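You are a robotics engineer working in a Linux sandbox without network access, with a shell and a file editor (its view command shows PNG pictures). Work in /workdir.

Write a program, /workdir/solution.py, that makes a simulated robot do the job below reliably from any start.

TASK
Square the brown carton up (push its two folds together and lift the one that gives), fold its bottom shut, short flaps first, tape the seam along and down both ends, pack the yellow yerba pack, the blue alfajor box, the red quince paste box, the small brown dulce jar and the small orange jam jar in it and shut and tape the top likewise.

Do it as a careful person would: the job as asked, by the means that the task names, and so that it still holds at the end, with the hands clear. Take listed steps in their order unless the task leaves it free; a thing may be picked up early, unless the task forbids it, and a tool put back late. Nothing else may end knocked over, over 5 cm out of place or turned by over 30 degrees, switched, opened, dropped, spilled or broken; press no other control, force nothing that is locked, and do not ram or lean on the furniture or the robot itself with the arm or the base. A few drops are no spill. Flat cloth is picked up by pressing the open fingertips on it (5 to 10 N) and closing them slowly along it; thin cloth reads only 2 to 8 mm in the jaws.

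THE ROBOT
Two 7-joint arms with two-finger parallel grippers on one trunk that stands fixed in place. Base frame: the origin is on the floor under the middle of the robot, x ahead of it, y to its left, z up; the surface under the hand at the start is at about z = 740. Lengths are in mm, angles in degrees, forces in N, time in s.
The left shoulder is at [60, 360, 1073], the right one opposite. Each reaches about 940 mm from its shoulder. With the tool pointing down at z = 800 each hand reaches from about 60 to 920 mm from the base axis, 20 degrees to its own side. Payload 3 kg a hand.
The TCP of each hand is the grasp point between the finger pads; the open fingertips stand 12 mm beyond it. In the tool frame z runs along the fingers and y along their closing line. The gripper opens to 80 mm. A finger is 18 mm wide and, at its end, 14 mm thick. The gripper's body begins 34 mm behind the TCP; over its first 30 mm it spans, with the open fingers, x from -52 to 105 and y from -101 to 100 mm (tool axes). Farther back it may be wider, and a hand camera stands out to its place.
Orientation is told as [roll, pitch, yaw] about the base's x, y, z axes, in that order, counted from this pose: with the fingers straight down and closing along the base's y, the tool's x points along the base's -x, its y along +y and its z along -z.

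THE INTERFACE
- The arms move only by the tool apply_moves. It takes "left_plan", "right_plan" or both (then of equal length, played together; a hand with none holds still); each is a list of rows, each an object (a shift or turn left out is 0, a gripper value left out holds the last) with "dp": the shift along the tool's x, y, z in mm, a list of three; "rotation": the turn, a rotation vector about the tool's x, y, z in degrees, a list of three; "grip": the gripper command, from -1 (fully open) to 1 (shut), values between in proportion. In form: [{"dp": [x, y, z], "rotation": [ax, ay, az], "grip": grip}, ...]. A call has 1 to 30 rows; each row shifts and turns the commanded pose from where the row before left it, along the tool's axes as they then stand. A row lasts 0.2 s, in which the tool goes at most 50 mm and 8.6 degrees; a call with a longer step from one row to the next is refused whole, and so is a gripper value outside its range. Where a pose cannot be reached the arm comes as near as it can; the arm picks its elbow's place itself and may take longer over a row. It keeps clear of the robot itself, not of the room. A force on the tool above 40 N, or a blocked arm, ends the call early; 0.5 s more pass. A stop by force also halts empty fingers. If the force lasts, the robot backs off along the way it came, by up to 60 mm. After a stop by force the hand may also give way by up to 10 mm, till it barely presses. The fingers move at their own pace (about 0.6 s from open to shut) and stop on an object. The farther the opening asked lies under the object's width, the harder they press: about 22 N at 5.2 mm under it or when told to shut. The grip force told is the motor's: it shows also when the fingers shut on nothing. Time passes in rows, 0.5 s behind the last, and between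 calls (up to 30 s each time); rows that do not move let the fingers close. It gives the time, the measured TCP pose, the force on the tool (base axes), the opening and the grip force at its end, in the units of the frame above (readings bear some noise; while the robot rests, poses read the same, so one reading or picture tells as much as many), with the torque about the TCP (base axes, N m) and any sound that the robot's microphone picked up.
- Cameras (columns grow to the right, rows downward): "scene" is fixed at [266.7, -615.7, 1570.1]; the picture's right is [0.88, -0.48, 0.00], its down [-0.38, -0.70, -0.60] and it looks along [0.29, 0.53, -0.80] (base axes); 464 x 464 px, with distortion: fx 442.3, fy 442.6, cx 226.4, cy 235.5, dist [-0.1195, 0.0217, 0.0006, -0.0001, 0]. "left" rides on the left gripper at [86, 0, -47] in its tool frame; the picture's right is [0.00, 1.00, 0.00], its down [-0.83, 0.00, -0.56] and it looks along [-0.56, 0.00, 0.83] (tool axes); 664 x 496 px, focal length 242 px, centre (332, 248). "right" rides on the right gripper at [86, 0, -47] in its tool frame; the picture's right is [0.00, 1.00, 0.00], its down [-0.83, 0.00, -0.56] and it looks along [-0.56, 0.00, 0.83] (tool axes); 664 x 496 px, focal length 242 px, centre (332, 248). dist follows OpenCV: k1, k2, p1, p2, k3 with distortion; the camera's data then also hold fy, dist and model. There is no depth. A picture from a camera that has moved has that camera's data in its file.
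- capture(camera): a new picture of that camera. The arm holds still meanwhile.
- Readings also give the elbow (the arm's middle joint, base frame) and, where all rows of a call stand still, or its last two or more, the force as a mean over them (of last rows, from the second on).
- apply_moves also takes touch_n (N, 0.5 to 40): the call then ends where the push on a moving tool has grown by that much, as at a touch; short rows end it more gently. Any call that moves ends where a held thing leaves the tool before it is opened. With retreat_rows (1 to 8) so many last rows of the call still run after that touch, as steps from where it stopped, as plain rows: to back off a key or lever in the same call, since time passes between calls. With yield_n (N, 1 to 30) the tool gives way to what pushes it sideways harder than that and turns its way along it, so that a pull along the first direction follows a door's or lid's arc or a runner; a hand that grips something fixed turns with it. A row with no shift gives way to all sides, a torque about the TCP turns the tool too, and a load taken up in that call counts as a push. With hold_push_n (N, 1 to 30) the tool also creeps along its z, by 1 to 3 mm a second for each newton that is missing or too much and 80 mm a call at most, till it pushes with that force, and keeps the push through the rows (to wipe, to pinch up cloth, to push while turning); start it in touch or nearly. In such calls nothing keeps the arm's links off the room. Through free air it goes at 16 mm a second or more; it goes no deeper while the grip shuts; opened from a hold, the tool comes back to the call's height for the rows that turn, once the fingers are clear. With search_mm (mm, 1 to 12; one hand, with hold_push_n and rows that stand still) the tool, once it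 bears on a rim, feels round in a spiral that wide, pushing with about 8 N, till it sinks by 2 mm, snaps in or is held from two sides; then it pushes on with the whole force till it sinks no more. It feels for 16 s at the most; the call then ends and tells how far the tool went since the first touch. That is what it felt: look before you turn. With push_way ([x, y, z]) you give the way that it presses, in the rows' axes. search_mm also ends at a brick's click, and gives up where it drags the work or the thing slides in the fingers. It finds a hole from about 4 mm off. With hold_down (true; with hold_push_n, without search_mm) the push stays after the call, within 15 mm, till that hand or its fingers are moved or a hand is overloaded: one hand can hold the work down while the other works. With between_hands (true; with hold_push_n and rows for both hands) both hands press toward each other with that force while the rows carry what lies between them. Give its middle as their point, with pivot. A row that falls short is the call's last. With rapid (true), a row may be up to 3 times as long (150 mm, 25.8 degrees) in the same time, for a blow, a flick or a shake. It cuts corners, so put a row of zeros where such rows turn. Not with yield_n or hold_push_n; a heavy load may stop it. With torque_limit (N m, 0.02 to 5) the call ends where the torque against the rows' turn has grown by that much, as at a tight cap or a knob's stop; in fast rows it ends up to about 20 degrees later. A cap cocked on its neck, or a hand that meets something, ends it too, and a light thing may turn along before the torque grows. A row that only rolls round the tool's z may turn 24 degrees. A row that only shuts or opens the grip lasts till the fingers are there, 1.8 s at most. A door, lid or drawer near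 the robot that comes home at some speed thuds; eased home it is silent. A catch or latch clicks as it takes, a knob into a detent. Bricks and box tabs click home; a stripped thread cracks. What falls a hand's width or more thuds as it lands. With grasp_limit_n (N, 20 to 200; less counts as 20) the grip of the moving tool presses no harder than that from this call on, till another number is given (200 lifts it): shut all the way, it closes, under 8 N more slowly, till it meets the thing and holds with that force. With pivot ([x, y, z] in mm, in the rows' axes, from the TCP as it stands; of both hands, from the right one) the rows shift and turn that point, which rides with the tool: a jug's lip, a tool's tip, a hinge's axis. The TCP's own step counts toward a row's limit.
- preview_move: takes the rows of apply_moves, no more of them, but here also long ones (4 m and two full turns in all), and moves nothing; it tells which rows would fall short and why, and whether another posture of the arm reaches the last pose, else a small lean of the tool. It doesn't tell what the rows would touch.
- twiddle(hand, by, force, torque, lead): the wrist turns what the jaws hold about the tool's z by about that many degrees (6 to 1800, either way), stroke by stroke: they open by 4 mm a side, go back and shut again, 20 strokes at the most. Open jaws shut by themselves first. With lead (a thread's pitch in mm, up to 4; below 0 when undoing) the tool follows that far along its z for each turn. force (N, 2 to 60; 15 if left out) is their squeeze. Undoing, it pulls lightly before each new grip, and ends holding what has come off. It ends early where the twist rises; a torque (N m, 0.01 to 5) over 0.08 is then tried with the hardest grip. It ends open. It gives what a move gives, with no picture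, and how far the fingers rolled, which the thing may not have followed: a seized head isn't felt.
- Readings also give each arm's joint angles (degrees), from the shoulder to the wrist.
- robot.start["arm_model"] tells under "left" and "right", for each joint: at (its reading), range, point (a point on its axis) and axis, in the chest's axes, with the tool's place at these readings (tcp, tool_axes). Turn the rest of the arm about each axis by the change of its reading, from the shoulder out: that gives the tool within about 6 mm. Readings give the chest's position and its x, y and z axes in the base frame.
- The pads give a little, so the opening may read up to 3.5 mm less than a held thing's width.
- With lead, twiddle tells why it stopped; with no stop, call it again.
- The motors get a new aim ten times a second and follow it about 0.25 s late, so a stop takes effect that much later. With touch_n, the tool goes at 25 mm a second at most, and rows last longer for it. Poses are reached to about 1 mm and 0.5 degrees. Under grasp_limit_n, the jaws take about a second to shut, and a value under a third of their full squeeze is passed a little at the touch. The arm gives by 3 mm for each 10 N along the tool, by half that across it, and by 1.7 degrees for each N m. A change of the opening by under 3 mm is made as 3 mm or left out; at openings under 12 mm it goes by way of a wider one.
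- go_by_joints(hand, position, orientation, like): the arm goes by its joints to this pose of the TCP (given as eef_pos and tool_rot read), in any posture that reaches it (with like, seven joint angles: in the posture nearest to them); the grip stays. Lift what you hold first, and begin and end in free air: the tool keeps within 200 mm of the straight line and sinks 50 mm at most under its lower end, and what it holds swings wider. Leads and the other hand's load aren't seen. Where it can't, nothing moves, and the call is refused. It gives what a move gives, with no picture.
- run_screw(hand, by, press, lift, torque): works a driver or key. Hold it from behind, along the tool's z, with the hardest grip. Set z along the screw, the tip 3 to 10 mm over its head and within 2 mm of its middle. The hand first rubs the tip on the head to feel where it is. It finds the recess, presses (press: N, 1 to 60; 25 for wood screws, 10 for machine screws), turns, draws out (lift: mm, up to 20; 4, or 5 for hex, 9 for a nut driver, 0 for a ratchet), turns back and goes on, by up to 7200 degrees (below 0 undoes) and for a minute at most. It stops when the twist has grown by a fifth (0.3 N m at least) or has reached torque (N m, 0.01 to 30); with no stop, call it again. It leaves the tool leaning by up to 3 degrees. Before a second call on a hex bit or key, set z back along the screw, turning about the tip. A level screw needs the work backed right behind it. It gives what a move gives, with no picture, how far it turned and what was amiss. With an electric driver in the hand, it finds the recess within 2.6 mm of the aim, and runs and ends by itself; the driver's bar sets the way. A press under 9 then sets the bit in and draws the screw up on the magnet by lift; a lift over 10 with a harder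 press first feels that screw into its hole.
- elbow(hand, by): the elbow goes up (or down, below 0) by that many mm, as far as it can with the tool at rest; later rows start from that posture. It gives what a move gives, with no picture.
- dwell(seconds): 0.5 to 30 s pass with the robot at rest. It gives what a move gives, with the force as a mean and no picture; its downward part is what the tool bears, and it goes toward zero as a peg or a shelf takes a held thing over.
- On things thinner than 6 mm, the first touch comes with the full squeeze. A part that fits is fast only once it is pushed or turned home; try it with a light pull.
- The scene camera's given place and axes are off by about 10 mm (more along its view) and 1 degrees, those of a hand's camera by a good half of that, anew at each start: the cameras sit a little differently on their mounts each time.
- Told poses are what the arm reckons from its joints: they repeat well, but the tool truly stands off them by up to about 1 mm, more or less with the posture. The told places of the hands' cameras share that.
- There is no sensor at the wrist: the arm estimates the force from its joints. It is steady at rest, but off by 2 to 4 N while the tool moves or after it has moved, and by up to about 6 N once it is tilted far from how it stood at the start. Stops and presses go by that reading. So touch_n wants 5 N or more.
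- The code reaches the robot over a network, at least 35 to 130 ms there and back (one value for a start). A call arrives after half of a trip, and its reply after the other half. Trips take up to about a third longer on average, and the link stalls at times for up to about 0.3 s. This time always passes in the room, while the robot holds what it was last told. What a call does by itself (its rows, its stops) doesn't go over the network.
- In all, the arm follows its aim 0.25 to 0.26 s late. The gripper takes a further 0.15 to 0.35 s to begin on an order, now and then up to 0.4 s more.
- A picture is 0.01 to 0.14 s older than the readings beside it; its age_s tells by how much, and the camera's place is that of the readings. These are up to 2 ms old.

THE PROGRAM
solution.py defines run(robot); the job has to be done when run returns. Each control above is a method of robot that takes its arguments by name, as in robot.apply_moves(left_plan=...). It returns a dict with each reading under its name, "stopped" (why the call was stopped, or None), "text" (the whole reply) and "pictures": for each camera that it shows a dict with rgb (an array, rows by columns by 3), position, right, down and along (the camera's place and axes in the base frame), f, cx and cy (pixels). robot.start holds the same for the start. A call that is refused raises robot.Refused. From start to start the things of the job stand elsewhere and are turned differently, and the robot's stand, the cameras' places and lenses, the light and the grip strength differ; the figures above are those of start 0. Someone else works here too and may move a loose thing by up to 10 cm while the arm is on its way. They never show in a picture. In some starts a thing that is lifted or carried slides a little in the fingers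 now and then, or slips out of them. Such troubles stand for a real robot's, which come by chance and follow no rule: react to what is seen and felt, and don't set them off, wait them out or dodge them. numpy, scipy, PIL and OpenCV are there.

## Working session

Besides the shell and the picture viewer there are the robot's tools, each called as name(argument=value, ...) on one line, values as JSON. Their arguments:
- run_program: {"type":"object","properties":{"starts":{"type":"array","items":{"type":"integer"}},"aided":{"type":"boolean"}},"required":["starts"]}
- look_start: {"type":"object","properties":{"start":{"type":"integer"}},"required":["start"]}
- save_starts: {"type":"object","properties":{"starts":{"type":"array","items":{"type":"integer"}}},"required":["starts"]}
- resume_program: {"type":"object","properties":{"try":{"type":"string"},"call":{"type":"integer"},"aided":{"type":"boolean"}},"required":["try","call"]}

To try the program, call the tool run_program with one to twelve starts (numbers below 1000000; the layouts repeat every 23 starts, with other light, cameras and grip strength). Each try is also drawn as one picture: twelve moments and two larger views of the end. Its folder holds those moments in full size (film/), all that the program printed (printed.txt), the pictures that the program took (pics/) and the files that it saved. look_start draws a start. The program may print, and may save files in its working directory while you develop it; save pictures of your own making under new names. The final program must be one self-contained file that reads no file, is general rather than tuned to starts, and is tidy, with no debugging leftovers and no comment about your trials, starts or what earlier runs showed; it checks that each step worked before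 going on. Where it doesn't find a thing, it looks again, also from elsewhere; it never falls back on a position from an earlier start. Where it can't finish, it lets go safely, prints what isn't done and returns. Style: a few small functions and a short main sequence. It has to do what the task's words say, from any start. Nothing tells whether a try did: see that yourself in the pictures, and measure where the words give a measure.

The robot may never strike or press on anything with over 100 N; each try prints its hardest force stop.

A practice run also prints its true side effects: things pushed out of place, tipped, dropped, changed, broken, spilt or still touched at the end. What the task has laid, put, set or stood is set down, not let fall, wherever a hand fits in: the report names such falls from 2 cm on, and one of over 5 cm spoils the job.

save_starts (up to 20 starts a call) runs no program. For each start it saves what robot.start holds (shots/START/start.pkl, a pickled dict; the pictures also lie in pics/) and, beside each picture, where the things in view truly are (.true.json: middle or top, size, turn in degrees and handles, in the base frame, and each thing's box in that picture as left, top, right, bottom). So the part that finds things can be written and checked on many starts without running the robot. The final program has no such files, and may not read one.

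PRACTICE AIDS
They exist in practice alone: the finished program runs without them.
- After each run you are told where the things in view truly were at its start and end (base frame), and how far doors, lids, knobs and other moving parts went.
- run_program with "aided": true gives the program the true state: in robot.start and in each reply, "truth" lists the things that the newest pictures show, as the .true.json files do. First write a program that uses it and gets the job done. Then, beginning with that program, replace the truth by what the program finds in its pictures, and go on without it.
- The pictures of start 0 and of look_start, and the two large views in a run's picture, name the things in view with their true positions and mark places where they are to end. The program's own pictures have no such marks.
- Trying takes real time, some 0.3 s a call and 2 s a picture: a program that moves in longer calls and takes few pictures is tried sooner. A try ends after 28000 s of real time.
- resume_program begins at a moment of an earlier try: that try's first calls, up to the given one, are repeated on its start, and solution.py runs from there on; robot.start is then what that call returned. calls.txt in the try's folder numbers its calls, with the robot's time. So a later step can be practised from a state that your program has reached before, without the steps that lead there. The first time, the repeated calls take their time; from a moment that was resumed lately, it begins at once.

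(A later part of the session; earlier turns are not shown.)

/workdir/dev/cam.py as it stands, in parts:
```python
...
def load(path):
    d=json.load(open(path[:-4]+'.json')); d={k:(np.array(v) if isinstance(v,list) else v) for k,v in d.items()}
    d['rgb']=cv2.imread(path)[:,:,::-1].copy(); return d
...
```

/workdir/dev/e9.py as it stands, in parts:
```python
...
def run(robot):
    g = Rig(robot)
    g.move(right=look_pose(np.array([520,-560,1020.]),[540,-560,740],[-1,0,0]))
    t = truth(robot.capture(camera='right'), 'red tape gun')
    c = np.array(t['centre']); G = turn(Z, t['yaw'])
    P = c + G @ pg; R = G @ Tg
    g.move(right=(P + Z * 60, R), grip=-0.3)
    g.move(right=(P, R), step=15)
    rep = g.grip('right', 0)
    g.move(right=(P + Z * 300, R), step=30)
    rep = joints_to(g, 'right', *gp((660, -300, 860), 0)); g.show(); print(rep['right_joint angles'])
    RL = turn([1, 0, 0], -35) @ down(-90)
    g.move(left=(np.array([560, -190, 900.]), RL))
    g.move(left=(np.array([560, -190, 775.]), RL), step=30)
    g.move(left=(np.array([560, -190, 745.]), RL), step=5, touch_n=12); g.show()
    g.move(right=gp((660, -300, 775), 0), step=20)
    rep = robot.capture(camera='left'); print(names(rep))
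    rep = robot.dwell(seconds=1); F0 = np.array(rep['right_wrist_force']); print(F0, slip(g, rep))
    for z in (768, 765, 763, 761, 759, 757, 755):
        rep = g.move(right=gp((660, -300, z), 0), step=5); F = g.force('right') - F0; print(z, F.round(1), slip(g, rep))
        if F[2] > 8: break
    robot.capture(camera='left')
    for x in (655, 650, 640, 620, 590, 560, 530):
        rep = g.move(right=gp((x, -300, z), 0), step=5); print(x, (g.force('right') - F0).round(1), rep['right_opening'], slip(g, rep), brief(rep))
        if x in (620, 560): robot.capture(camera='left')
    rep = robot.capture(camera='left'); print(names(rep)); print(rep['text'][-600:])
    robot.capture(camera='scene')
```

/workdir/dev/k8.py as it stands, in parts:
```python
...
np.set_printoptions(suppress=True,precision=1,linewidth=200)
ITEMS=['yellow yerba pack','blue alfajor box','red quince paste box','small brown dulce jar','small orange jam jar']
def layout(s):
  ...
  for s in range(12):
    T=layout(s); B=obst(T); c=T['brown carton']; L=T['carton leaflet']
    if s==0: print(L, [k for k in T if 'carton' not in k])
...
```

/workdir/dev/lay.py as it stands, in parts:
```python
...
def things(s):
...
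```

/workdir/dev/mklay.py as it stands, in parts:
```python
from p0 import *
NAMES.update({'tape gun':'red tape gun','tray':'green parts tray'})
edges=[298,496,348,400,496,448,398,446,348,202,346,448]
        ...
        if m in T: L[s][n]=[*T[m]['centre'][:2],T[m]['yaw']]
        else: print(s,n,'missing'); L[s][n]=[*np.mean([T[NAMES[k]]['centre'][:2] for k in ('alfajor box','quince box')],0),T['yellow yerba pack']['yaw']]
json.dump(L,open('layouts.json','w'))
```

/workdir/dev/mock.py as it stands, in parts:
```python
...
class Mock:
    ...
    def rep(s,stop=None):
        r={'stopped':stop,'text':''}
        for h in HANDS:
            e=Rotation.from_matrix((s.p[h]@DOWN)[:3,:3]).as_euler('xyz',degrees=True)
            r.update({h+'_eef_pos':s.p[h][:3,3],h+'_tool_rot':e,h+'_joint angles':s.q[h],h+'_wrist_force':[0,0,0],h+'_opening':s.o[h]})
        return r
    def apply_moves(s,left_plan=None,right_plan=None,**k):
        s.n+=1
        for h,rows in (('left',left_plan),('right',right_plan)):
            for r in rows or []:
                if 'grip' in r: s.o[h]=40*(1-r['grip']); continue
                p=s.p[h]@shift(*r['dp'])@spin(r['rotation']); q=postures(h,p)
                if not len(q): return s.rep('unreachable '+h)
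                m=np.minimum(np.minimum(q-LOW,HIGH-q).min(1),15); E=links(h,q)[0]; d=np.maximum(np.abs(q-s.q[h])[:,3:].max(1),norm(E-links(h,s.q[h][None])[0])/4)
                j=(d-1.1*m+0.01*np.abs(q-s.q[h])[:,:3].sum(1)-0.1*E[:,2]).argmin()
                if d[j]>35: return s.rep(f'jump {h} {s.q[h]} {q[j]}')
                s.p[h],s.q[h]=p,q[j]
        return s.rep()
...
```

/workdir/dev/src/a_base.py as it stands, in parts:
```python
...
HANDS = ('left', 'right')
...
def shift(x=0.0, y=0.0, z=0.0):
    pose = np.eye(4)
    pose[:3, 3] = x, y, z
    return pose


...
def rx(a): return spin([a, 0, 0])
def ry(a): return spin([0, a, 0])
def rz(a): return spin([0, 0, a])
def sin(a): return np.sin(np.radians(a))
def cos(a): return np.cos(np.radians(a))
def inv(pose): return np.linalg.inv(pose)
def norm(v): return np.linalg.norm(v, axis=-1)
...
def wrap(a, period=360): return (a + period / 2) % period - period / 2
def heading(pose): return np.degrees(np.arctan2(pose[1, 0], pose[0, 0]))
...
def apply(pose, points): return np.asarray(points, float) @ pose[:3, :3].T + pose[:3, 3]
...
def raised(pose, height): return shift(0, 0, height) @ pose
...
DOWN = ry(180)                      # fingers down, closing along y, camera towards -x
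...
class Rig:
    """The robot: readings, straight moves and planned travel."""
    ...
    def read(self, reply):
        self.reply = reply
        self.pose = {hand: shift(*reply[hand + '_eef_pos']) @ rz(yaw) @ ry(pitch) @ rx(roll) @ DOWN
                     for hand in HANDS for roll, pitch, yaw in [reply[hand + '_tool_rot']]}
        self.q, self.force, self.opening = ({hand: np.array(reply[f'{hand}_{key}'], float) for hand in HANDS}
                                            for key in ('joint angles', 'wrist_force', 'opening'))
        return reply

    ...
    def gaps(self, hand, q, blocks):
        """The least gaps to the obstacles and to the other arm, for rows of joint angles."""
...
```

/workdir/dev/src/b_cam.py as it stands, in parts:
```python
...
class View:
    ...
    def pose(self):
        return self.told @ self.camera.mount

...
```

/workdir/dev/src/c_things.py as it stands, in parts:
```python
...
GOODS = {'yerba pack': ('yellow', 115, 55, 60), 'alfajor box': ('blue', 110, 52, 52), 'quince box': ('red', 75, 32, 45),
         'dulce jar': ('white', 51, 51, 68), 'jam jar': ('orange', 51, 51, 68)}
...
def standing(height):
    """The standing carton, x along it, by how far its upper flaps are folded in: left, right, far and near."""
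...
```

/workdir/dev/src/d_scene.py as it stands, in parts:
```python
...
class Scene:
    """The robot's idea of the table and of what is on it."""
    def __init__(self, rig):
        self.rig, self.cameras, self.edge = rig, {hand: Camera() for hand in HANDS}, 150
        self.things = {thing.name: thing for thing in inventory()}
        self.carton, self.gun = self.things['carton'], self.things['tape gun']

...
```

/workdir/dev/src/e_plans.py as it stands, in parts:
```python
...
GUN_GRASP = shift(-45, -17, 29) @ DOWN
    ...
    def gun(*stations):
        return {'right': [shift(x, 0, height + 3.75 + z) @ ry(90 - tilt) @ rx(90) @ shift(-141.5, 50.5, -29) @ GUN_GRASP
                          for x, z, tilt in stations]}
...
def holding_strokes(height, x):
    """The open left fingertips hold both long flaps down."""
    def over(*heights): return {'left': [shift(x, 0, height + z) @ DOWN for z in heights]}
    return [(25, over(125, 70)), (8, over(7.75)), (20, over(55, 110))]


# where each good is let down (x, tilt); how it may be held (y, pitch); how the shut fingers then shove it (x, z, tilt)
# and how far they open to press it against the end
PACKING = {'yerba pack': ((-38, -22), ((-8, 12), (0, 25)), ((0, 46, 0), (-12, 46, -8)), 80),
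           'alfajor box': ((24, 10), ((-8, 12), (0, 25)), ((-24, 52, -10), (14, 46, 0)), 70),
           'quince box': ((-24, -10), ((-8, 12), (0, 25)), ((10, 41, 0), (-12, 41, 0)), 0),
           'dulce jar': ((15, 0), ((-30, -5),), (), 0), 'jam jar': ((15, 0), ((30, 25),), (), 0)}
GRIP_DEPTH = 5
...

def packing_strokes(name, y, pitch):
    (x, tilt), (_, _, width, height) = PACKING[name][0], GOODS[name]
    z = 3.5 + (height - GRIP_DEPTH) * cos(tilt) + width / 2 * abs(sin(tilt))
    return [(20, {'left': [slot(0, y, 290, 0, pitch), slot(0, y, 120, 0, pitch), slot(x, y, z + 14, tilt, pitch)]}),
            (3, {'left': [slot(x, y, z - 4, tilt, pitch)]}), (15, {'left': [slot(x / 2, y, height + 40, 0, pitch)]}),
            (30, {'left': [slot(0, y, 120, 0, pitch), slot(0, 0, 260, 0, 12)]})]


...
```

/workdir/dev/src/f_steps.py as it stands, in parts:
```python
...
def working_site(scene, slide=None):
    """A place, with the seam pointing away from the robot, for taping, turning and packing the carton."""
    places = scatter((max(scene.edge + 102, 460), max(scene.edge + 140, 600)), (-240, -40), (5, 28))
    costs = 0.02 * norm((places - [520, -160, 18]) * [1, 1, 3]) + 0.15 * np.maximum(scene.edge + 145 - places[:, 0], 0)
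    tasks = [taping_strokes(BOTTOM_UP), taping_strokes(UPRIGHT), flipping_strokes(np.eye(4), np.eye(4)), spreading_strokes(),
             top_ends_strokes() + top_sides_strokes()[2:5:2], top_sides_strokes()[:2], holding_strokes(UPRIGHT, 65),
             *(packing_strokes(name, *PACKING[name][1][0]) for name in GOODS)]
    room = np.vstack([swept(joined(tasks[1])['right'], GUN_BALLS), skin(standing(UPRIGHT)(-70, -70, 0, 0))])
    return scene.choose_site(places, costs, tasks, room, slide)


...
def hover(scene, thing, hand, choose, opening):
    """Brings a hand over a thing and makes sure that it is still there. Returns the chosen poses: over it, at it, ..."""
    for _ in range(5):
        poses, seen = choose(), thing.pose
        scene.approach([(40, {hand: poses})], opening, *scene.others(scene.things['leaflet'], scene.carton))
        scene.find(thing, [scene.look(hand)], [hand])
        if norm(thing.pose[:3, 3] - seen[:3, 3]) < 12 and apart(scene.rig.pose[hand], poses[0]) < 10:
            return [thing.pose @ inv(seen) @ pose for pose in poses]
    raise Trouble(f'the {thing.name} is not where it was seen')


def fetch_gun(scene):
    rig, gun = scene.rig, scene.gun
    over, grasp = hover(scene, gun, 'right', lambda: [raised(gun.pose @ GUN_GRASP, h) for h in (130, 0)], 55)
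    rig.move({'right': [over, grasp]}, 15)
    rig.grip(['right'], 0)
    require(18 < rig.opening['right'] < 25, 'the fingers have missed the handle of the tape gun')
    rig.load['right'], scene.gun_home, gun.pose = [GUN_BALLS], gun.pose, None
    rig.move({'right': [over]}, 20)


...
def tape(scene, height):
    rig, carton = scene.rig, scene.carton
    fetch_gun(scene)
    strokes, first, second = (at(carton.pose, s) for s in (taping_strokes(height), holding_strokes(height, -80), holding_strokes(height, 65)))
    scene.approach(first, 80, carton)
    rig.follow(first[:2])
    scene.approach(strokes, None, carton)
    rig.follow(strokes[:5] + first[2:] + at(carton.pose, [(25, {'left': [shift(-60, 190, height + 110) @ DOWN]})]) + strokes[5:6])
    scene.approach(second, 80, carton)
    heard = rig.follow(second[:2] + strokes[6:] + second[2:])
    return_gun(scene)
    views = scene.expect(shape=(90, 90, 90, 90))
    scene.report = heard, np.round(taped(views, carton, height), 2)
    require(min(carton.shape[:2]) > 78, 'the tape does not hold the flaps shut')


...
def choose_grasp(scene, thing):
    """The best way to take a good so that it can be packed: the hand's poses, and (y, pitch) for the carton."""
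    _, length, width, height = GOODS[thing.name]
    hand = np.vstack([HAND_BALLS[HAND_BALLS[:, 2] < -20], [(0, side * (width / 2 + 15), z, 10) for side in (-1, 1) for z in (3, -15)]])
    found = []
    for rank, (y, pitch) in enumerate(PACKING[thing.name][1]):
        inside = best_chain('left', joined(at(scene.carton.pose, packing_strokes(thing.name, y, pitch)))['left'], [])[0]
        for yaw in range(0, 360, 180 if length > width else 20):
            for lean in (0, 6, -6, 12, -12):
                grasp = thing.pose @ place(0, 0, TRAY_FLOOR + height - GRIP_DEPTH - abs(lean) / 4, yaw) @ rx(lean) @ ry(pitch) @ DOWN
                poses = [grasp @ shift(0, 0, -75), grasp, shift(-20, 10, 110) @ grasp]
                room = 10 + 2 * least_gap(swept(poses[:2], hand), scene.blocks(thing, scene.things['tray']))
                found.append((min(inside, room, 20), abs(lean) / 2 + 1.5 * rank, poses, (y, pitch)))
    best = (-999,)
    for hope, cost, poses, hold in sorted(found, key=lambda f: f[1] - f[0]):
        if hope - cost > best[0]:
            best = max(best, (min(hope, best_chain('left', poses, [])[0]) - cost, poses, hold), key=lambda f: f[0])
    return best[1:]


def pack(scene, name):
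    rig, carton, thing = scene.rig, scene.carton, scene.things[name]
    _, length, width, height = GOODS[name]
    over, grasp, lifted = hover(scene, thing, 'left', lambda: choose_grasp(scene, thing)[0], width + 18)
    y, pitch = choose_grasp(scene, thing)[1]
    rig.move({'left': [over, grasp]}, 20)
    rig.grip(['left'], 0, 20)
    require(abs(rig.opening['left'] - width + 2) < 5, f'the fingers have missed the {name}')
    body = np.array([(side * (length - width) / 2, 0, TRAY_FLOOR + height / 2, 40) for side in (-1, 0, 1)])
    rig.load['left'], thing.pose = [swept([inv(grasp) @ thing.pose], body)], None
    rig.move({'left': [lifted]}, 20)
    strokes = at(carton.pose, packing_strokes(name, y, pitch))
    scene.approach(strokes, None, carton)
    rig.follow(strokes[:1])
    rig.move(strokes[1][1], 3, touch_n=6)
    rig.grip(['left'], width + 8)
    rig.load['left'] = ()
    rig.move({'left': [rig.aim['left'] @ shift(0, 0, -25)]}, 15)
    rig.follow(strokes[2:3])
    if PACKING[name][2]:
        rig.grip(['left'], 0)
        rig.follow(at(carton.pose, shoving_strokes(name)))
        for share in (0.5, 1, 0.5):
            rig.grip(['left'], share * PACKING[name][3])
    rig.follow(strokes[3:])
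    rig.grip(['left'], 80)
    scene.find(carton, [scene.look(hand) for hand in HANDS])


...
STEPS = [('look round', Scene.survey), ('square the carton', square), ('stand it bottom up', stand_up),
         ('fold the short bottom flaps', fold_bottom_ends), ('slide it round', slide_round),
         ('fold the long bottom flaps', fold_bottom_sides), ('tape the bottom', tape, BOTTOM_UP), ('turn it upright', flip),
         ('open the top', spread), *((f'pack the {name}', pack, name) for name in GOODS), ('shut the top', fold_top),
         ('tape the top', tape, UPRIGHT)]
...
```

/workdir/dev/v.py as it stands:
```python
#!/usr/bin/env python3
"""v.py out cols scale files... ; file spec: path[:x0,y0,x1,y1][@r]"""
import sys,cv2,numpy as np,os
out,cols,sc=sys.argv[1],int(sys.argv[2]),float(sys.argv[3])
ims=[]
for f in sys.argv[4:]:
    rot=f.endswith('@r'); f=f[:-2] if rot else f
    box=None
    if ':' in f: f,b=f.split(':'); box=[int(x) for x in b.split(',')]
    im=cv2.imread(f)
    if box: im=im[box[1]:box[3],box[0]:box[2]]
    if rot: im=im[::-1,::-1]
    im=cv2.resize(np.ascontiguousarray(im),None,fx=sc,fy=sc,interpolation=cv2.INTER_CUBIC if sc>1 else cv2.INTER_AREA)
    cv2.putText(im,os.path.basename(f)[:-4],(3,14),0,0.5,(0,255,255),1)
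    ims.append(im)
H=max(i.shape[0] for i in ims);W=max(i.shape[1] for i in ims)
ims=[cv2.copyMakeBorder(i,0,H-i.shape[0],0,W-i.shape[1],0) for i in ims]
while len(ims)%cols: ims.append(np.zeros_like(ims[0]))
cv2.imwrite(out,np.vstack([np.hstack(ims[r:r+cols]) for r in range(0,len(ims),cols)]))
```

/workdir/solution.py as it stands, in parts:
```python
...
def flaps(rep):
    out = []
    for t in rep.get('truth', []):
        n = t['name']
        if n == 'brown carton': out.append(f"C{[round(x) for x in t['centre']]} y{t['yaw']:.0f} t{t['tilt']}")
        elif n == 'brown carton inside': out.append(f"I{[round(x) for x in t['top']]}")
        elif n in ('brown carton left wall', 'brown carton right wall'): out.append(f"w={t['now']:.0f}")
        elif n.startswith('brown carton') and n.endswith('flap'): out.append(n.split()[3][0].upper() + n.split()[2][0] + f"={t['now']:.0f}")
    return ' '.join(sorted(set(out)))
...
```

```bash
cd /workdir/dev; python3 - <<'E'
s=open('src/e_plans.py').read()
a=s.index("# where each good is let down")
s=s[:a]+'''# where each good is let down (x, tilt); how it may be held (y, pitch, side); how the shut fingers then shove it
# (x, z, tilt), and how far they open to press it against the end
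BOX_HOLDS = ((-8, 12, -1), (-8, 12, 1), (0, 25, -1), (0, 25, 1))
PACKING = {'yerba pack': ((-38, -22), BOX_HOLDS, ((0, 46, 0), (-12, 46, -8)), 80),
           'alfajor box': ((24, 10), BOX_HOLDS, ((-24, 52, -10), (14, 46, 0)), 70),
           'quince box': ((-24, -10), BOX_HOLDS, ((10, 41, 0), (-12, 41, 0)), 0),
           'dulce jar': ((15, 0), ((30, 25, -1), (-30, -5, 1)), (), 0),
           'jam jar': ((15, 0), ((-30, -5, -1), (30, 25, 1)), (), 0)}
GRIP_DEPTH = 5


def slot(x, z, tilt, y, pitch, side):
    """The left hand in the carton, closing along it, with its camera to the side and the fingers swung to x by the tilt."""
    return shift(x, y * side, z) @ ry(-tilt) @ rz(-90 * side) @ ry(pitch) @ DOWN


def packing_strokes(name, hold):
    (x, tilt), (_, _, width, height) = PACKING[name][0], GOODS[name]
    z = 3.5 + (height - GRIP_DEPTH) * cos(tilt) + width / 2 * abs(sin(tilt))
    return [(20, {'left': [slot(0, 290, 0, *hold), slot(0, 120, 0, *hold), slot(x, z + 14, tilt, *hold)]}),
            (3, {'left': [slot(x, z - 4, tilt, *hold)]}), (15, {'left': [slot(x / 2, height + 40, 0, *hold)]}),
            (30, {'left': [slot(0, 120, 0, *hold), slot(0, 270, 0, 0, 18, hold[2])]})]


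def shoving_strokes(name, side):
    behind, against = PACKING[name][2]
    way = [slot(*station, -8, 12, side) for station in ((behind[0], GOODS[name][3] + 30, behind[2]), behind, against)]
    return [(10, {'left': way[:2]}), (5, {'left': way[2:]})]
'''
open('src/e_plans.py','w').write(s)
s=open('src/f_steps.py').read()
s=s.replace("packing_strokes(name, *PACKING[name][1][0])","packing_strokes(name, PACKING[name][1][0])")
s=s.replace("for rank, (y, pitch) in enumerate","for rank, hold in enumerate").replace("packing_strokes(thing.name, y, pitch)","packing_strokes(thing.name, hold)").replace("@ rx(lean) @ ry(pitch) @ DOWN","@ rx(lean) @ ry(hold[1]) @ DOWN").replace("poses, (y, pitch)))","poses, hold))")
s=s.replace("y, pitch = choose_grasp(scene, thing)[1]","hold = choose_grasp(scene, thing)[1]").replace("packing_strokes(name, y, pitch)","packing_strokes(name, hold)").replace("shoving_strokes(name)))","shoving_strokes(name, hold[2])))")
s=s.replace("and (y, pitch) for the carton","and the hold for the carton")
# hover returns what the chooser gave besides the poses
s=s.replace("poses, seen = choose(), thing.pose","(poses, *details), seen = choose(), thing.pose").replace("return [thing.pose @ inv(seen) @ pose for pose in poses]","return [thing.pose @ inv(seen) @ pose for pose in poses] + details")
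s=s.replace("lambda: [raised(gun.pose @ GUN_GRASP, h) for h in (130, 0)], 55)","lambda: [[raised(gun.pose @ GUN_GRASP, h) for h in (130, 0)]], 55)")
s=s.replace("over, grasp, lifted = hover(scene, thing, 'left', lambda: choose_grasp(scene, thing)[0], width + 18)\n    hold = choose_grasp(scene, thing)[1]\n","over, grasp, lifted, hold = hover(scene, thing, 'left', lambda: choose_grasp(scene, thing), width + 18)\n")
s=s.replace("(-240, -40), (5, 28))","(-250, -40), (5, 28))")
open('src/f_steps.py','w').write(s)
E
cat > src/x_dev.py <<'E'


import json, pickle, base64, time, traceback
np.set_printoptions(suppress=True, precision=1, linewidth=200)
TRUE = {'carton': 'brown carton', 'leaflet': 'carton leaflet', 'tape gun': 'red tape gun', 'tray': 'green parts tray', 'yerba pack': 'yellow yerba pack', 'alfajor box': 'blue alfajor box',
        'quince box': 'red quince paste box', 'dulce jar': 'small brown dulce jar', 'jam jar': 'small orange jam jar'}
LOG = open('log.txt', 'w')
def log(*a): print(*a, file=LOG, flush=True)
class Spy:
    def __init__(self, robot, n):
        self.r, self.start, self.Refused, self.n, self.T, self.seen, self.pics = robot, robot.start, robot.Refused, n, {}, {}, {}
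        self.note(robot.start); self.fmax = 0
    def note(self, rep):
        self.last = rep
        for t in rep.get('truth', []): self.T[t['name']] = t; self.seen[t['name']] = self.n
    def __getattr__(self, name):
        def call(**k):
            self.n += 1; rep = getattr(self.r, name)(**k); self.note(rep)
            if name == 'capture': self.pics[self.n] = dict(self.T)
            else:
                f = [np.round(rep[h + '_wrist_force']).astype(int).tolist() for h in HANDS]; self.fmax = max(self.fmax, *norm(np.array(f)))
                heard = [l for l in rep['text'].splitlines() if l.startswith('heard')]
                log(' ', self.n, name[:5], ''.join(h[0] for h in HANDS if h + '_plan' in k) or k.get('hand', ''), *[str(x).replace(' ', '') for x in f], rep['left_opening'], rep['right_opening'], (rep['stopped'] or '')[:150], *heard)
            return rep
        return call
def flaps(T):
    return ' '.join(n.split()[3][0].upper() + n.split()[2][0] + f"{t['now']:.0f}" for n, t in sorted(T.items(), key=lambda i: i[0].split()[::-1]) if n.startswith('brown carton') and n.endswith('flap') and 'now' in t) + \
        ''.join(f" w{t['now']:.0f}" for n, t in T.items() if n == 'brown carton left wall' and 'now' in t)
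_spot, _find = Scene.spot, Scene.find
def spot(self, thing, views, anywhere):
    r = _spot(self, thing, views, anywhere); self.qs.append(round(r[2], 2)); return r
def find(self, thing, views=None, hands=HANDS):
    self.qs = []; spy = self.rig.robot
    try: return _find(self, thing, views, hands)
    finally:
        t = spy.T.get(TRUE[thing.name]); err = ''
        if t and thing.pose is not None:
            d = apply(inv(thing.pose), t['centre'])[:2]; a = wrap(t['yaw'] - heading(thing.pose), 180)
            if thing.name == 'carton':
                if thing.model is tube_parts: a = wrap(a + 90, 180)
                else: d[1] -= np.sign(d[1]) * 81.75
            err = f"err {d} {0 if 'jar' in thing.name else a:.1f}" + (f" age{spy.n - spy.seen[t['name']]}" if spy.n - spy.seen[t['name']] > 1 else '')
        log('F', spy.n, thing.name, None if thing.pose is None else np.round([*thing.pose[:2, 3], heading(thing.pose)]), np.round(thing.shape) if len(thing.shape) else '', self.qs, err, flaps(spy.T) if thing.name == 'carton' else '')
Scene.spot, Scene.find = spot, find
_cs = Scene.choose_site
def cs(self, *a):
    s = _cs(self, *a); log('SITE', np.round([*s[:2, 3], heading(s)])); return s
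Scene.choose_site = cs
_move = Rig.move
def _loud_move(self, plan, *a, **k):
    try: return _move(self, plan, *a, **k)
    except Trouble: log('TROUBLE', [l[:260] for l in self.reply['text'].splitlines() if 'short' in l or 'stop' in l][:2], self.q['left'].round(), self.q['right'].round(), [np.round(self.gaps(h, self.q[h][None], [])).ravel().tolist() for h in HANDS]); raise
Rig.move = _loud_move
def dump(scene, k):
    return dict(k=k, n=scene.rig.robot.n, edge=scene.edge, cams={h: (c.mount, c.gain) for h, c in scene.cameras.items()}, things={n: (t.pose, t.shape) for n, t in scene.things.items()},
                height=None if scene.carton.model is tube_parts else scene.carton.model(0, 0, 0, 0)[0][:, 2].max(), aim=scene.rig.aim)
def restore(scene, S):
    scene.edge = S['edge']; scene.rig.aim = S['aim']
    for h, c in scene.cameras.items(): c.mount, c.gain = S['cams'][h]
    for n, t in scene.things.items(): t.pose, t.shape = S['things'][n]
    if S['height']: scene.carton.model = standing(int(S['height']))
RESUME, LAST = None, 99
def run(robot):
    S = RESUME and pickle.loads(base64.b64decode(RESUME))
    spy = Spy(robot, S['n'] if S else 0); scene = Scene(Rig(spy)); t0 = time.time()
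    if S: restore(scene, S)
    try:
        for k, (name, step, *details) in enumerate(STEPS):
            if S and k < S['k']: continue
            if k > LAST: break
            pickle.dump(dump(scene, k), open(f'state{k}.pkl', 'wb')); log('STEP', k, name, spy.n); spy.fmax = 0
            step(scene, *details)
            log('DONE', k, f'fmax {spy.fmax:.0f}', getattr(scene, 'report', '') if step is tape else '')
        print('all done', spy.n, round(time.time() - t0))
    except Exception as e:
        log('FAILED', traceback.format_exc()[-900:]); print('failed at', name, spy.n, repr(e)[:200])
        for c in ('left', 'right', 'scene'): spy.capture(camera=c)
    pickle.dump(spy.pics, open('truths.pkl', 'wb'))
E
cat > b.sh <<'E'
#!/bin/bash
# b.sh [run step [last]] : dev build, optionally resuming
cd /workdir/dev/src; cat a_base.py b_cam.py c_things.py d_scene.py e_plans.py f_steps.py x_dev.py > /workdir/solution.py
if [ -n "$1" ] && [ "$1" != "-" ]; then f=$(ls -d /workdir/runs/$1*)/state$2.pkl; echo "RESUME = '$(base64 -w0 $f)'" >> /workdir/solution.py; python3 -c "import pickle;print('$(basename $(dirname $f))','call',pickle.load(open('$f','rb'))['n'])"; fi
if [ -n "$3" ]; then echo "LAST = $3" >> /workdir/solution.py; fi
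python3 -c "compile(open('/workdir/solution.py').read(),'s','exec')"
E
chmod +x b.sh; ./b.sh
(timeout 560 python3 mock.py 0 2 4 6 8 10 2>&1 | sed 's/Not done: \([^,]*\).*/@\1/' > m1.txt &) ; timeout 560 python3 mock.py 1 3 5 7 9 11 2>&1 | sed 's/Not done: \([^,]*\).*/@\1/' >m2.txt; sleep 30; cat m1.txt m2.txt | sed 's/m\[[^]]*\] [0-9]*s//g'
```

```text
0 298 [ 521. -183.  -34.]  (458 -129 -12) g26   (458 -129 -12) g26 Stopped, since jump right [108.6  83.6 -98.4 156.   86.2  92.2 -36. ] [ 113.8   58.  -100.7  156.6   74.4   68.9  -32. ]. @square the carton
 calls 42 4s
2 348 [ 560. -235.    0.]  (528 -216 -4) g30   (528 -216 -4) g30   (544 -255 71) g37 Stopped, since jump right [ 30.9  43.7 -68.5 129.9  88.7 123.4  -8. ] [-10.2  19.6 -22.5 131.1  72.1  95.6   0. ]. @stand it bottom up
 calls 69 6s
4 496 [ 619. -287.   24.]  (589 -263 7) g34   (589 -263 7) g34   (607 -165 100) g32   (601 -154 12) g47 Stopped, since a place is out of the left arm's reach. @tape the bottom
 calls 182 24s
6 398 [ 606. -113.  -13.]  (503 -161 -20) g29   (503 -161 -20) g29   (548 -155 73) g31   (553 -138 26) g21   (553 -138 26) g21  calls 517 27s
8 348 [ 495. -171.    1.]  (446 -138 -0) g38   (446 -138 -0) g38 Stopped, since jump right [ 94.7  72.4 -88.9 151.4  87.   80.6 -56. ] [ 94.9  46.5 -88.4 152.4  73.7  57.9 -52. ]. @square the carton
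 calls 37 4s
10 346 [ 499. -237.   27.]  (464 -219 -0) g33   (464 -219 -0) g33   (636 -247 88) g33   (536 -239 20) g21 Stopped, since a place is out of the left arm's reach. @tape the bottom
 calls 178 27s
1 496 [ 747. -172.  -22.]  (675 -173 -13) g30   (675 -173 -13) g30   (632 -183 95) g31   (601 -154 12) g35 Stopped, since a place is out of the left arm's reach. @tape the bottom
 calls 176 23s
3 400 [ 610. -235.    0.]  (630 -238 -19) g15   (630 -238 -19) g15   (551 -256 85) g32   (539 -247 24) g8 Stopped, since a place is out of the left arm's reach. @tape the bottom
 calls 177 12s
5 448 [ 598. -124.   12.]  (594 -82 19) g33   (594 -82 19) g33   (584 -158 85) g39   (561 -104 21) g32   (561 -104 21) g32  calls 493 24s
7 446 [ 621. -280.    4.]  (560 -235 3) g33   (560 -235 3) g33   (597 -240 71) g25   (561 -212 20) g29 Stopped, since a place is out of the left arm's reach. @tape the bottom
 calls 178 23s
9 202 [ 413. -165.   11.]  (449 -136 12) g12   (449 -136 12) g12   (453 -235 95) g26   (461 -85 26) g2   (461 -85 26) g2  calls 513 25s
11 448 [ 736. -260.   -1.]  (577 -252 -1) g40   (577 -252 -1) g40   (554 -238 99) g29   (570 -193 21) g30   (570 -193 21) g30  calls 497 31s
```

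```bash
cd /workdir/dev; sed -i "s/if d\[j\]>35: return/if d[j]>95: return/" mock.py; sed -i 's/holding_strokes(UPRIGHT, 65),/holding_strokes(BOTTOM_UP, 60),/; s/holding_strokes(height, 65)/holding_strokes(height, 60)/' src/f_steps.py; sed -i 's/(25, over(125, 70)), (8, over(7.75)), (20, over(55, 110))/(25, over(100, 70)), (8, over(7.75)), (20, over(55, 100))/' src/e_plans.py; ./b.sh
(timeout 560 python3 mock.py 0 2 4 8 10 2>&1 | sed 's/Not done: \([^,]*\).*/@\1/' > m1.txt &) ; timeout 560 python3 mock.py 1 3 7 11 2>&1 | sed 's/Not done: \([^,]*\).*/@\1/' >m2.txt; sleep 40; cat m1.txt m2.txt | sed 's/m\[[^]]*\] [0-9]*s//g'
```

```text
1 496 [ 747. -172.  -22.]  (675 -173 -13) g30   (675 -173 -13) g30   (632 -183 95) g31   (606 -129 11) g39   (606 -129 11) g39  calls 516 45s
3 400 [ 610. -235.    0.]  (630 -238 -19) g15   (630 -238 -19) g15   (551 -256 85) g32   (530 -246 22) g7   (530 -246 22) g7  calls 481 22s
7 446 [ 621. -280.    4.]  (560 -235 3) g33   (560 -235 3) g33   (597 -240 71) g25   (556 -201 22) g25   (556 -201 22) g25  calls 490 42s
11 448 [ 736. -260.   -1.]  (577 -252 -1) g40   (577 -252 -1) g40   (554 -238 99) g29   (566 -186 13) g34   (566 -186 13) g34  calls 495 42s
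```

run_program(starts=[2], aided=true)

```text
start 2: the program ran to its end; ended at 1036 s after 628 calls; force stops 0; side effects: none; picture: runs/067_start2/film.png
truly, at the start (base frame, mm): brown carton middle [560.0, -235.0, 742.0], turned -90.0 degrees; yellow yerba pack middle [721.0, 64.0, 775.0], turned -112.0 degrees; brown carton inside top [515.0, -235.0, 823.0], turned -90.0 degrees; blue alfajor box middle [806.0, 29.0, 771.0], turned -112.0 degrees; red quince paste box middle [596.0, 115.0, 767.0], turned -112.0 degrees; small brown dulce jar middle [671.0, 140.0, 779.0], turned -112.0 degrees; small orange jam jar middle [632.0, 44.0, 779.0], turned -112.0 degrees; brown carton front bottom flap middle [469.0, -235.0, 742.0], turned to 0.0 degrees (shut 90.0, open 0.0); brown carton left bottom flap middle [473.0, -195.0, 748.0], turned to 0.0 degrees (shut 90.0, open 0.0); brown carton back bottom flap middle [469.0, -395.0, 751.0], turned to 0.0 degrees (shut 90.0, open 0.0); brown carton left wall middle [560.0, -195.0, 748.0], turned to 2.0 degrees (shut 90.0, open 0.0); brown carton back wall middle [560.0, -395.0, 751.0], turned to 178.0 degrees (shut 90.0, open 0.0); brown carton front top flap middle [651.0, -235.0, 742.0], turned to 0.0 degrees (shut 90.0, open 0.0); brown carton left top flap middle [647.0, -195.0, 748.0], turned to 0.0 degrees (shut 90.0, open 0.0); brown carton back top flap middle [651.0, -395.0, 751.0], turned to 0.0 degrees (shut 90.0, open 0.0); green parts tray middle [709.0, 69.0, 746.0], turned -112.0 degrees
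truly, at the end (base frame, mm): brown carton middle [518.0, -126.0, 792.0], turned 23.0 degrees; brown carton right top flap middle [626.0, -171.0, 839.0], turned to 90.0 degrees (shut 90.0, open 0.0); brown carton left top flap middle [475.0, -232.0, 839.0], turned to 90.0 degrees (shut 90.0, open 0.0); brown carton front top flap middle [533.0, -164.0, 843.0], turned to 90.3 degrees (shut 90.0, open 0.0); brown carton back top flap middle [568.0, -239.0, 843.0], turned to 90.3 degrees (shut 90.0, open 0.0); brown carton right wall middle [663.0, -155.0, 792.0], turned to 88.8 degrees (shut 90.0, open 0.0); brown carton left wall middle [438.0, -248.0, 792.0], turned to 88.8 degrees (shut 90.0, open 0.0); brown carton back wall middle [583.0, -276.0, 792.0], turned to 91.2 degrees (shut 90.0, open 0.0); green parts tray middle [709.0, 69.0, 746.0], turned -112.0 degrees; red tape gun middle [579.0, -634.0, 769.0], turned 1.0 degrees
truly, parts that move: brown carton front bottom flap turns from 90 (shut) to 0 (open) degrees: 0 at the start, -0.2 to 90.3 on the way, 90 at the end; brown carton left bottom flap turns from 90 (shut) to 0 (open) degrees: 0 at the start, 0 to 162.6 on the way, 89.7 at the end; brown carton back bottom flap turns from 90 (shut) to 0 (open) degrees: 0 at the start, 0 to 90.3 on the way, 90 at the end; brown carton left wall turns from 90 (shut) to 0 (open) degrees: 2 at the start, 2 to 134.2 on the way, 88.8 at the end; brown carton back wall turns from 90 (shut) to 0 (open) degrees: 178 at the start, 45.8 to 178 on the way, 91.2 at the end; brown carton front top flap turns from 90 (shut) to 0 (open) degrees: 0 at the start, -63.5 to 90.3 on the way, 90.3 at the end; brown carton left top flap turns from 90 (shut) to 0 (open) degrees: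 0 at the start, 0 to 99.6 on the way, 90 at the end; brown carton back top flap turns from 90 (shut) to 0 (open) degrees: 0 at the start, -65.8 to 90.3 on the way, 90.3 at the end
all done 628 1299
```

```bash
cd /workdir/runs/067_start2; grep -v '^  ' log.txt | grep -v '^STEP' | cut -c1-190; cat ../../dev/m1.txt | sed 's/m\[[^]]*\] [0-9]*s//g'
```

```text
F 55 carton [ 559. -234.    0.] [2.] [np.float64(0.95)] err [ 0.9 -0.7] -0.1 Bb0 Bf0 Bl0 Br-0 Tb0 Tf0 Tl0 w2
F 55 leaflet [ 805. -312.   -0.]  [np.float64(0.5)] err [95.1  7.3] -89.9 age4 
F 55 tape gun [ 579. -631.    2.]  [np.float64(0.83)] err [-0.3 -3.8] -1.7 age22 
F 55 yerba pack [721.  63.  68.]  [np.float64(0.9)] err [1.1 0.2] 0.5 
F 55 alfajor box [804.  29.  70.]  [np.float64(0.82)] err [ 0.8 -1.8] -1.6 
F 55 quince box [ 596.  114. -112.]  [np.float64(0.78)] err [-1.3 -0.5] 0.2 
F 55 dulce jar [671. 139.  95.]  [np.float64(0.84)] err [ 1.1 -0. ] 0.0 
F 55 jam jar [630.  44. -47.]  [np.float64(0.69)] err [1.7 1.5] 0.0 
F 55 tray [ 710.   69. -112.]  [np.float64(0.86)] err [ 0.8 -0.8] 0.2 
DONE 0 fmax 4 
F 67 carton [ 560. -235.   -0.] [3.] [np.float64(0.92)] err [0.3 0.4] 0.2 Bb0 Bf0 Bl0 Br-0 Tb0 Tf0 Tl0 w2
SITE [ 528. -216.   -4.]
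F 86 carton [ 530. -217.   -3.] [3.] [np.float64(0.93)] err [0.2 0.5] 0.2 Bb0 Bf0 Bl0 Br-0 Tb0 Tf0 Tl0 Tr-0 w2
SITE [ 530. -217.   -3.]
F 113 carton [ 526. -283.   -3.] [79.] [np.float64(0.84)] err [1.  1.3] -0.3 Bb0 Bf0 Bl0 Br-0 Tb0 Tf0 Tl0 Tr-0 w79
DONE 1 fmax 22 
SITE [ 544. -255.   71.]
F 150 carton [ 544. -252.   70.] [ -1.   1.  -1. -10.] [np.float64(0.66)] err [-3.  -0.2] -0.3 Bb0 Bf0 Bl0 Br-0 Tb0 Tf0 Tl0 Tr-0 w91
DONE 2 fmax 14 
F 176 carton [ 545. -251.   71.] [ -2.   1. 149.  92.] [np.float64(0.79)] err [0.8 1.4] 0.4 Bb0 Bf0 Bl86 Br87 Tb0 Tf0 Tl0 Tr-0 w89
DONE 3 fmax 6 
SITE [ 551. -192.   21.]
F 192 carton [ 549. -194.   20.] [  1.  -3. 163.  74.] [np.float64(0.62)] err [ 3.  -0.2] 0.6 Bb0 Bf-0 Bl86 Br87 Tb0 Tf0 Tl0 Tr-0 w88
DONE 4 fmax 3 
F 213 carton [ 548. -195.   21.] [46. 45. 88. 86.] [np.float64(0.73)] err [4.3 0.2] -1.4 Bb45 Bf44 Bl88 Br88 Tb1 Tf1 Tl0 Tr-0 w89
DONE 5 fmax 9 
F 218 tape gun [ 579. -635.    0.]  [np.float64(0.49), np.float64(0.5)] err [ 0.2 -0.1] -0.3 
F 280 carton [ 550. -196.   21.] [90. 89. 85. 84.] [np.float64(0.71)] err [2.4 1.7] 0.3 Bb90 Bf90 Bl90 Br90 Tb1 Tf1 Tl0 Tr-0 w89
DONE 6 fmax 16 ('heard: ripheard: rip, ripheard: snap', array([1. , 1. , 0.4], dtype=float32))
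SITE [ 551. -192.   21.]
F 326 carton [ 553. -192.   21.] [-3. -2.  1. -2.] [np.float64(0.22), np.float64(0.24), np.float64(0.81)] err [-2.8 -0.9] 0.0 Bb90 Bf90 Bl90 Br90 Tb1 Tf0 Tl-0 Tr0 w89
DONE 7 fmax 12 
F 345 carton [ 551. -191.   22.] [-31. -39.   0.  -6.] [np.float64(0.67)] err [0.1 0.2] -0.6 Bb90 Bf90 Bl90 Br90 Tb-31 Tf-30 Tl-0 Tr0 w89
DONE 8 fmax 8 
F 353 yerba pack [721.  63.  68.]  [np.float64(1.0)] err [1.  0.8] 0.3 
F 380 carton [ 539. -196.   22.] [-37. -33.  -1.  -2.] [np.float64(0.89)] err [-1.1 -0.5] 0.3 Bb90 Bf90 Bl90 Br90 Tb-31 Tf-30 Tl-0 Tr-1 w89
DONE 9 fmax 5 
F 391 alfajor box [806.  29.  67.]  [np.float64(0.52), np.float64(0.51)] err [ 0.4 -0.2] 1.1 
F 418 carton [ 546. -193.   21.] [-36. -32.  -1.  -2.] [np.float64(0.9)] err [-1.2 -0.3] -0.3 Bb90 Bf90 Bl90 Br90 Tb-31 Tf-30 Tl-0 Tr-1 w89
DONE 10 fmax 5 
F 428 quince box [ 596.  114. -113.]  [np.float64(0.58), np.float64(0.59)] err [-0.7 -0.6] 0.8 
F 457 carton [ 545. -193.   21.] [-36. -33.  -1.  -2.] [np.float64(0.9)] err [-1.5 -0.2] -0.4 Bb90 Bf90 Bl90 Br90 Tb-31 Tf-30 Tl-0 Tr-1 w89
DONE 11 fmax 4 
F 468 dulce jar [671. 139.  89.]  [np.float64(1.0)] err [0.9 0.2] 0.0 
F 489 carton [ 551. -204.   22.] [-37. -32.  -1.  -2.] [np.float64(0.9)] err [-1.   0.7] -0.3 Bb90 Bf90 Bl90 Br90 Tb-31 Tf-30 Tl-0 Tr-1 w89
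DONE 12 fmax 3 
F 499 jam jar [628.  48. -73.]  [np.float64(0.52), np.float64(0.52)] err [5.3 3. ] 0.0 
F 518 carton [ 551. -204.   22.] [-36. -32.  -1.  -2.] [np.float64(0.91)] err [-1.2  0.4] -0.3 Bb90 Bf90 Bl90 Br90 Tb-31 Tf-30 Tl-0 Tr-1 w89
DONE 13 fmax 5 
F 528 carton [ 551. -204.   23.] [-31. -30.  -1.  -6.] [np.float64(0.74)] err [-0.3  0.7] -0.8 Bb90 Bf90 Bl90 Br90 Tb-31 Tf-30 Tl-0 Tr-1 w89
F 564 carton [ 550. -203.   23.] [45. 52. 81. 74.] [np.float64(0.87)] err [-0.9  1.7] 0.4 Bb90 Bf90 Bl90 Br90 Tb52 Tf44 Tl88 Tr88 w89
DONE 14 fmax 17 
F 569 tape gun [ 575. -635.    1.]  [np.float64(0.53), np.float64(0.55)] err [ 3.2 -0.3] -1.0 
F 628 carton [ 550. -202.   23.] [86. 86. 81. 82.] [np.float64(0.85)] err [0.2 0.8] 0.0 Bb90 Bf90 Bl90 Br90 Tb90 Tf90 Tl90 Tr90 w89
DONE 15 fmax 19 ('heard: ripheard: rip, snap, ripheard: snap', array([1. , 0.9, 1. ], dtype=float32))
0 298 [ 521. -183.  -34.]  (458 -129 -12) g26   (458 -129 -12) g26   (512 -193 91) g37   (538 -120 25) g29   (538 -120 25) g29  calls 535 42s
2 348 [ 560. -235.    0.]  (528 -216 -4) g30   (528 -216 -4) g30   (544 -255 71) g37   (551 -192 21) g26   (551 -192 21) g26  calls 496 66s
4 496 [ 619. -287.   24.]  (589 -263 7) g34   (589 -263 7) g34   (607 -165 100) g32   (606 -129 11) g26   (606 -129 11) g26  calls 471 51s
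8 348 [ 495. -171.    1.]  (446 -138 -0) g38   (446 -138 -0) g38   (490 -156 78) g34   (507 -126 24) g19   (507 -126 24) g19  calls 483 26s
10 346 [ 499. -237.   27.]  (464 -219 -0) g33   (464 -219 -0) g33   (636 -247 88) g33   (524 -198 22) g21   (524 -198 22) g21  calls 488 52s
```

View /workdir/runs/067_start2/film.png

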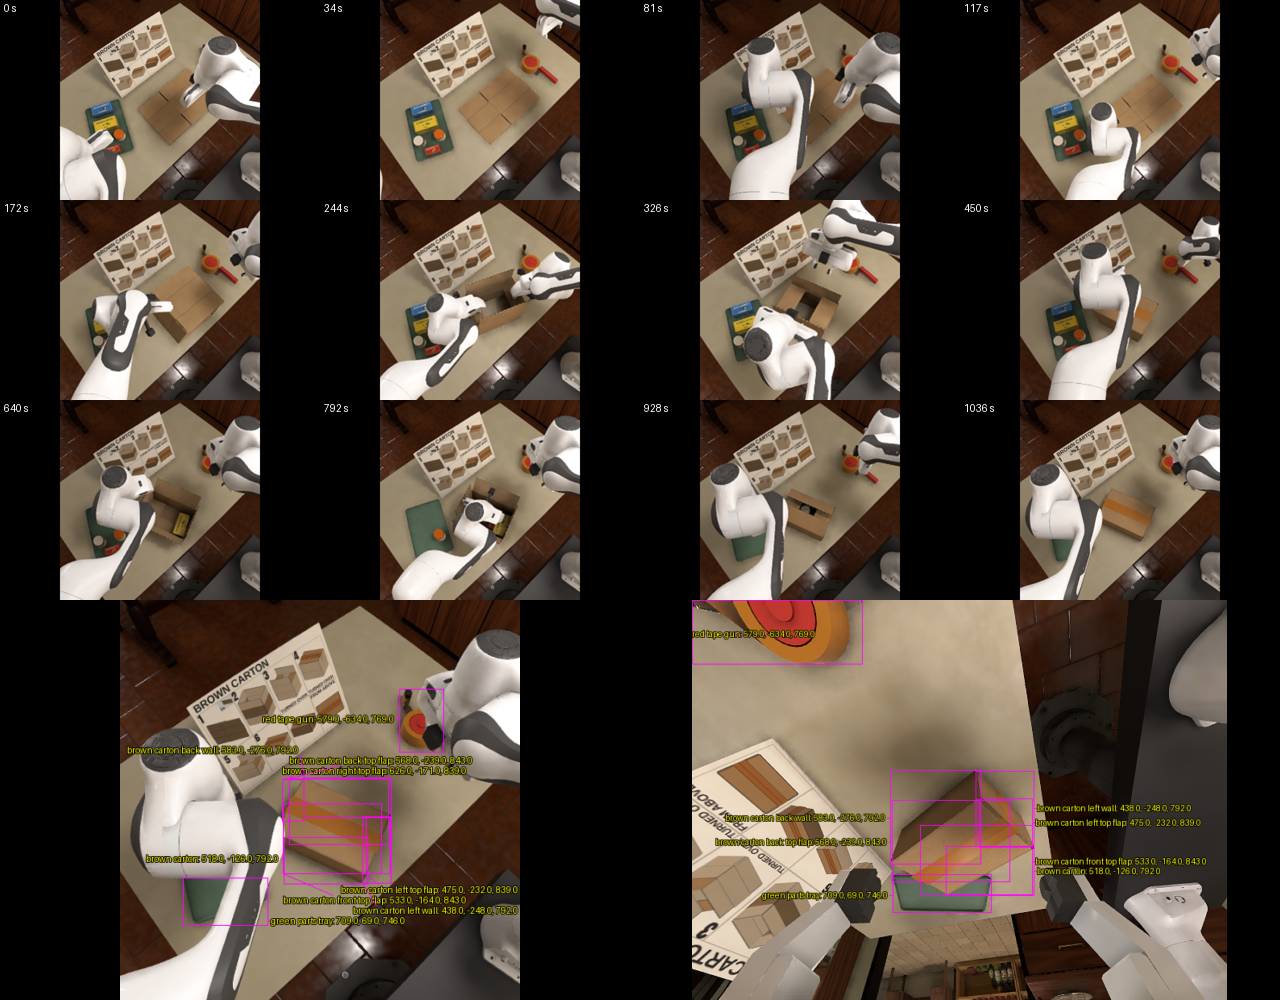

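```bash
cd /workdir/runs/067_start2; ls pics | grep png | tr '\n' ' '; awk '$1>=596 && $1<=612' log.txt; cd pics; ../../../dev/v.py ../../../dev/a.png 3 0.85 279_left.png 280_right.png 569_right.png 627_left.png 628_right.png 499_left.png $(ls 31*png | head -2) 391_left.png
```

```text
000_left.png 000_right.png 000_scene.png 007_left.png 008_right.png 020_left.png 021_right.png 032_left.png 033_right.png 044_left.png 045_right.png 056_left.png 057_right.png 064_left.png 065_right.png 079_left.png 080_right.png 102_left.png 103_right.png 135_left.png 136_right.png 177_left.png 178_right.png 206_left.png 207_right.png 224_left.png 225_right.png 247_left.png 248_right.png 253_right.png 319_left.png 320_right.png 358_left.png 359_right.png 368_left.png 369_right.png 388_left.png 389_right.png 397_left.png 424_left.png 425_right.png 437_left.png 464_left.png 465_right.png 475_left.png 505_left.png 506_right.png 517_left.png 538_left.png 539_right.png 549_left.png 568_left.png 569_right.png 578_left.png 579_right.png 615_left.png 616_right.png 622_right.png 682_left.png 683_right.png   596 apply r [0,1,2] [2,0,1] 79.9 22.2  heard: rip
  597 apply l [0,1,2] [1,0,2] 79.9 22.2 
  598 apply l [-1,-1,0] [0,-1,3] 79.9 22.2 
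  599 go_by left [-3,1,4] [1,-1,3] 79.9 22.2 
  600 go_by left [1,2,1] [0,-1,4] 79.9 22.2 
  601 apply l [-1,1,2] [0,0,3] 79.9 22.2 
  602 apply l [1,0,1] [0,-1,3] 79.9 22.2 
  603 apply l [-5,4,17] [0,-1,2] 79.9 22.2 
  604 apply r [-3,3,16] [-7,-4,-3] 79.9 22.6  heard: rip
  605 apply r [-4,3,16] [-6,-3,-2] 79.9 22.9  heard: rip, snap, rip
  606 apply r [-3,3,16] [-10,-6,0] 79.9 22.9  heard: snap
  607 apply r [-3,3,16] [0,-1,-4] 79.9 22.2 
  608 apply l [0,1,2] [0,0,-6] 79.9 22.2 
  609 go_by right [2,2,1] [0,0,-3] 79.9 22.2 
  610 go_by right [-1,0,1] [-1,1,-3] 79.9 22.2 
  611 go_by right [0,0,0] [0,1,-5] 79.9 21.8 
  612 apply r [0,0,0] [0,1,-5] 79.9 21.8 [ WARN:0@0.012] global loadsave.cpp:275 findDecoder imread_('279_left.png'): can't open/read file: check file path/integrity
Traceback (most recent call last):
  File "/workdir/runs/067_start2/pics/../../../dev/v.py", line 13, in <module>
    im=cv2.resize(np.ascontiguousarray(im),None,fx=sc,fy=sc,interpolation=cv2.INTER_CUBIC if sc>1 else cv2.INTER_AREA)
cv2.error: OpenCV(4.12.0) :-1: error: (-5:Bad argument) in function 'resize'
> Overload resolution failed:
>  - src data type = object is not supported
>  - Expected Ptr<cv::UMat> for argument 'src'
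```

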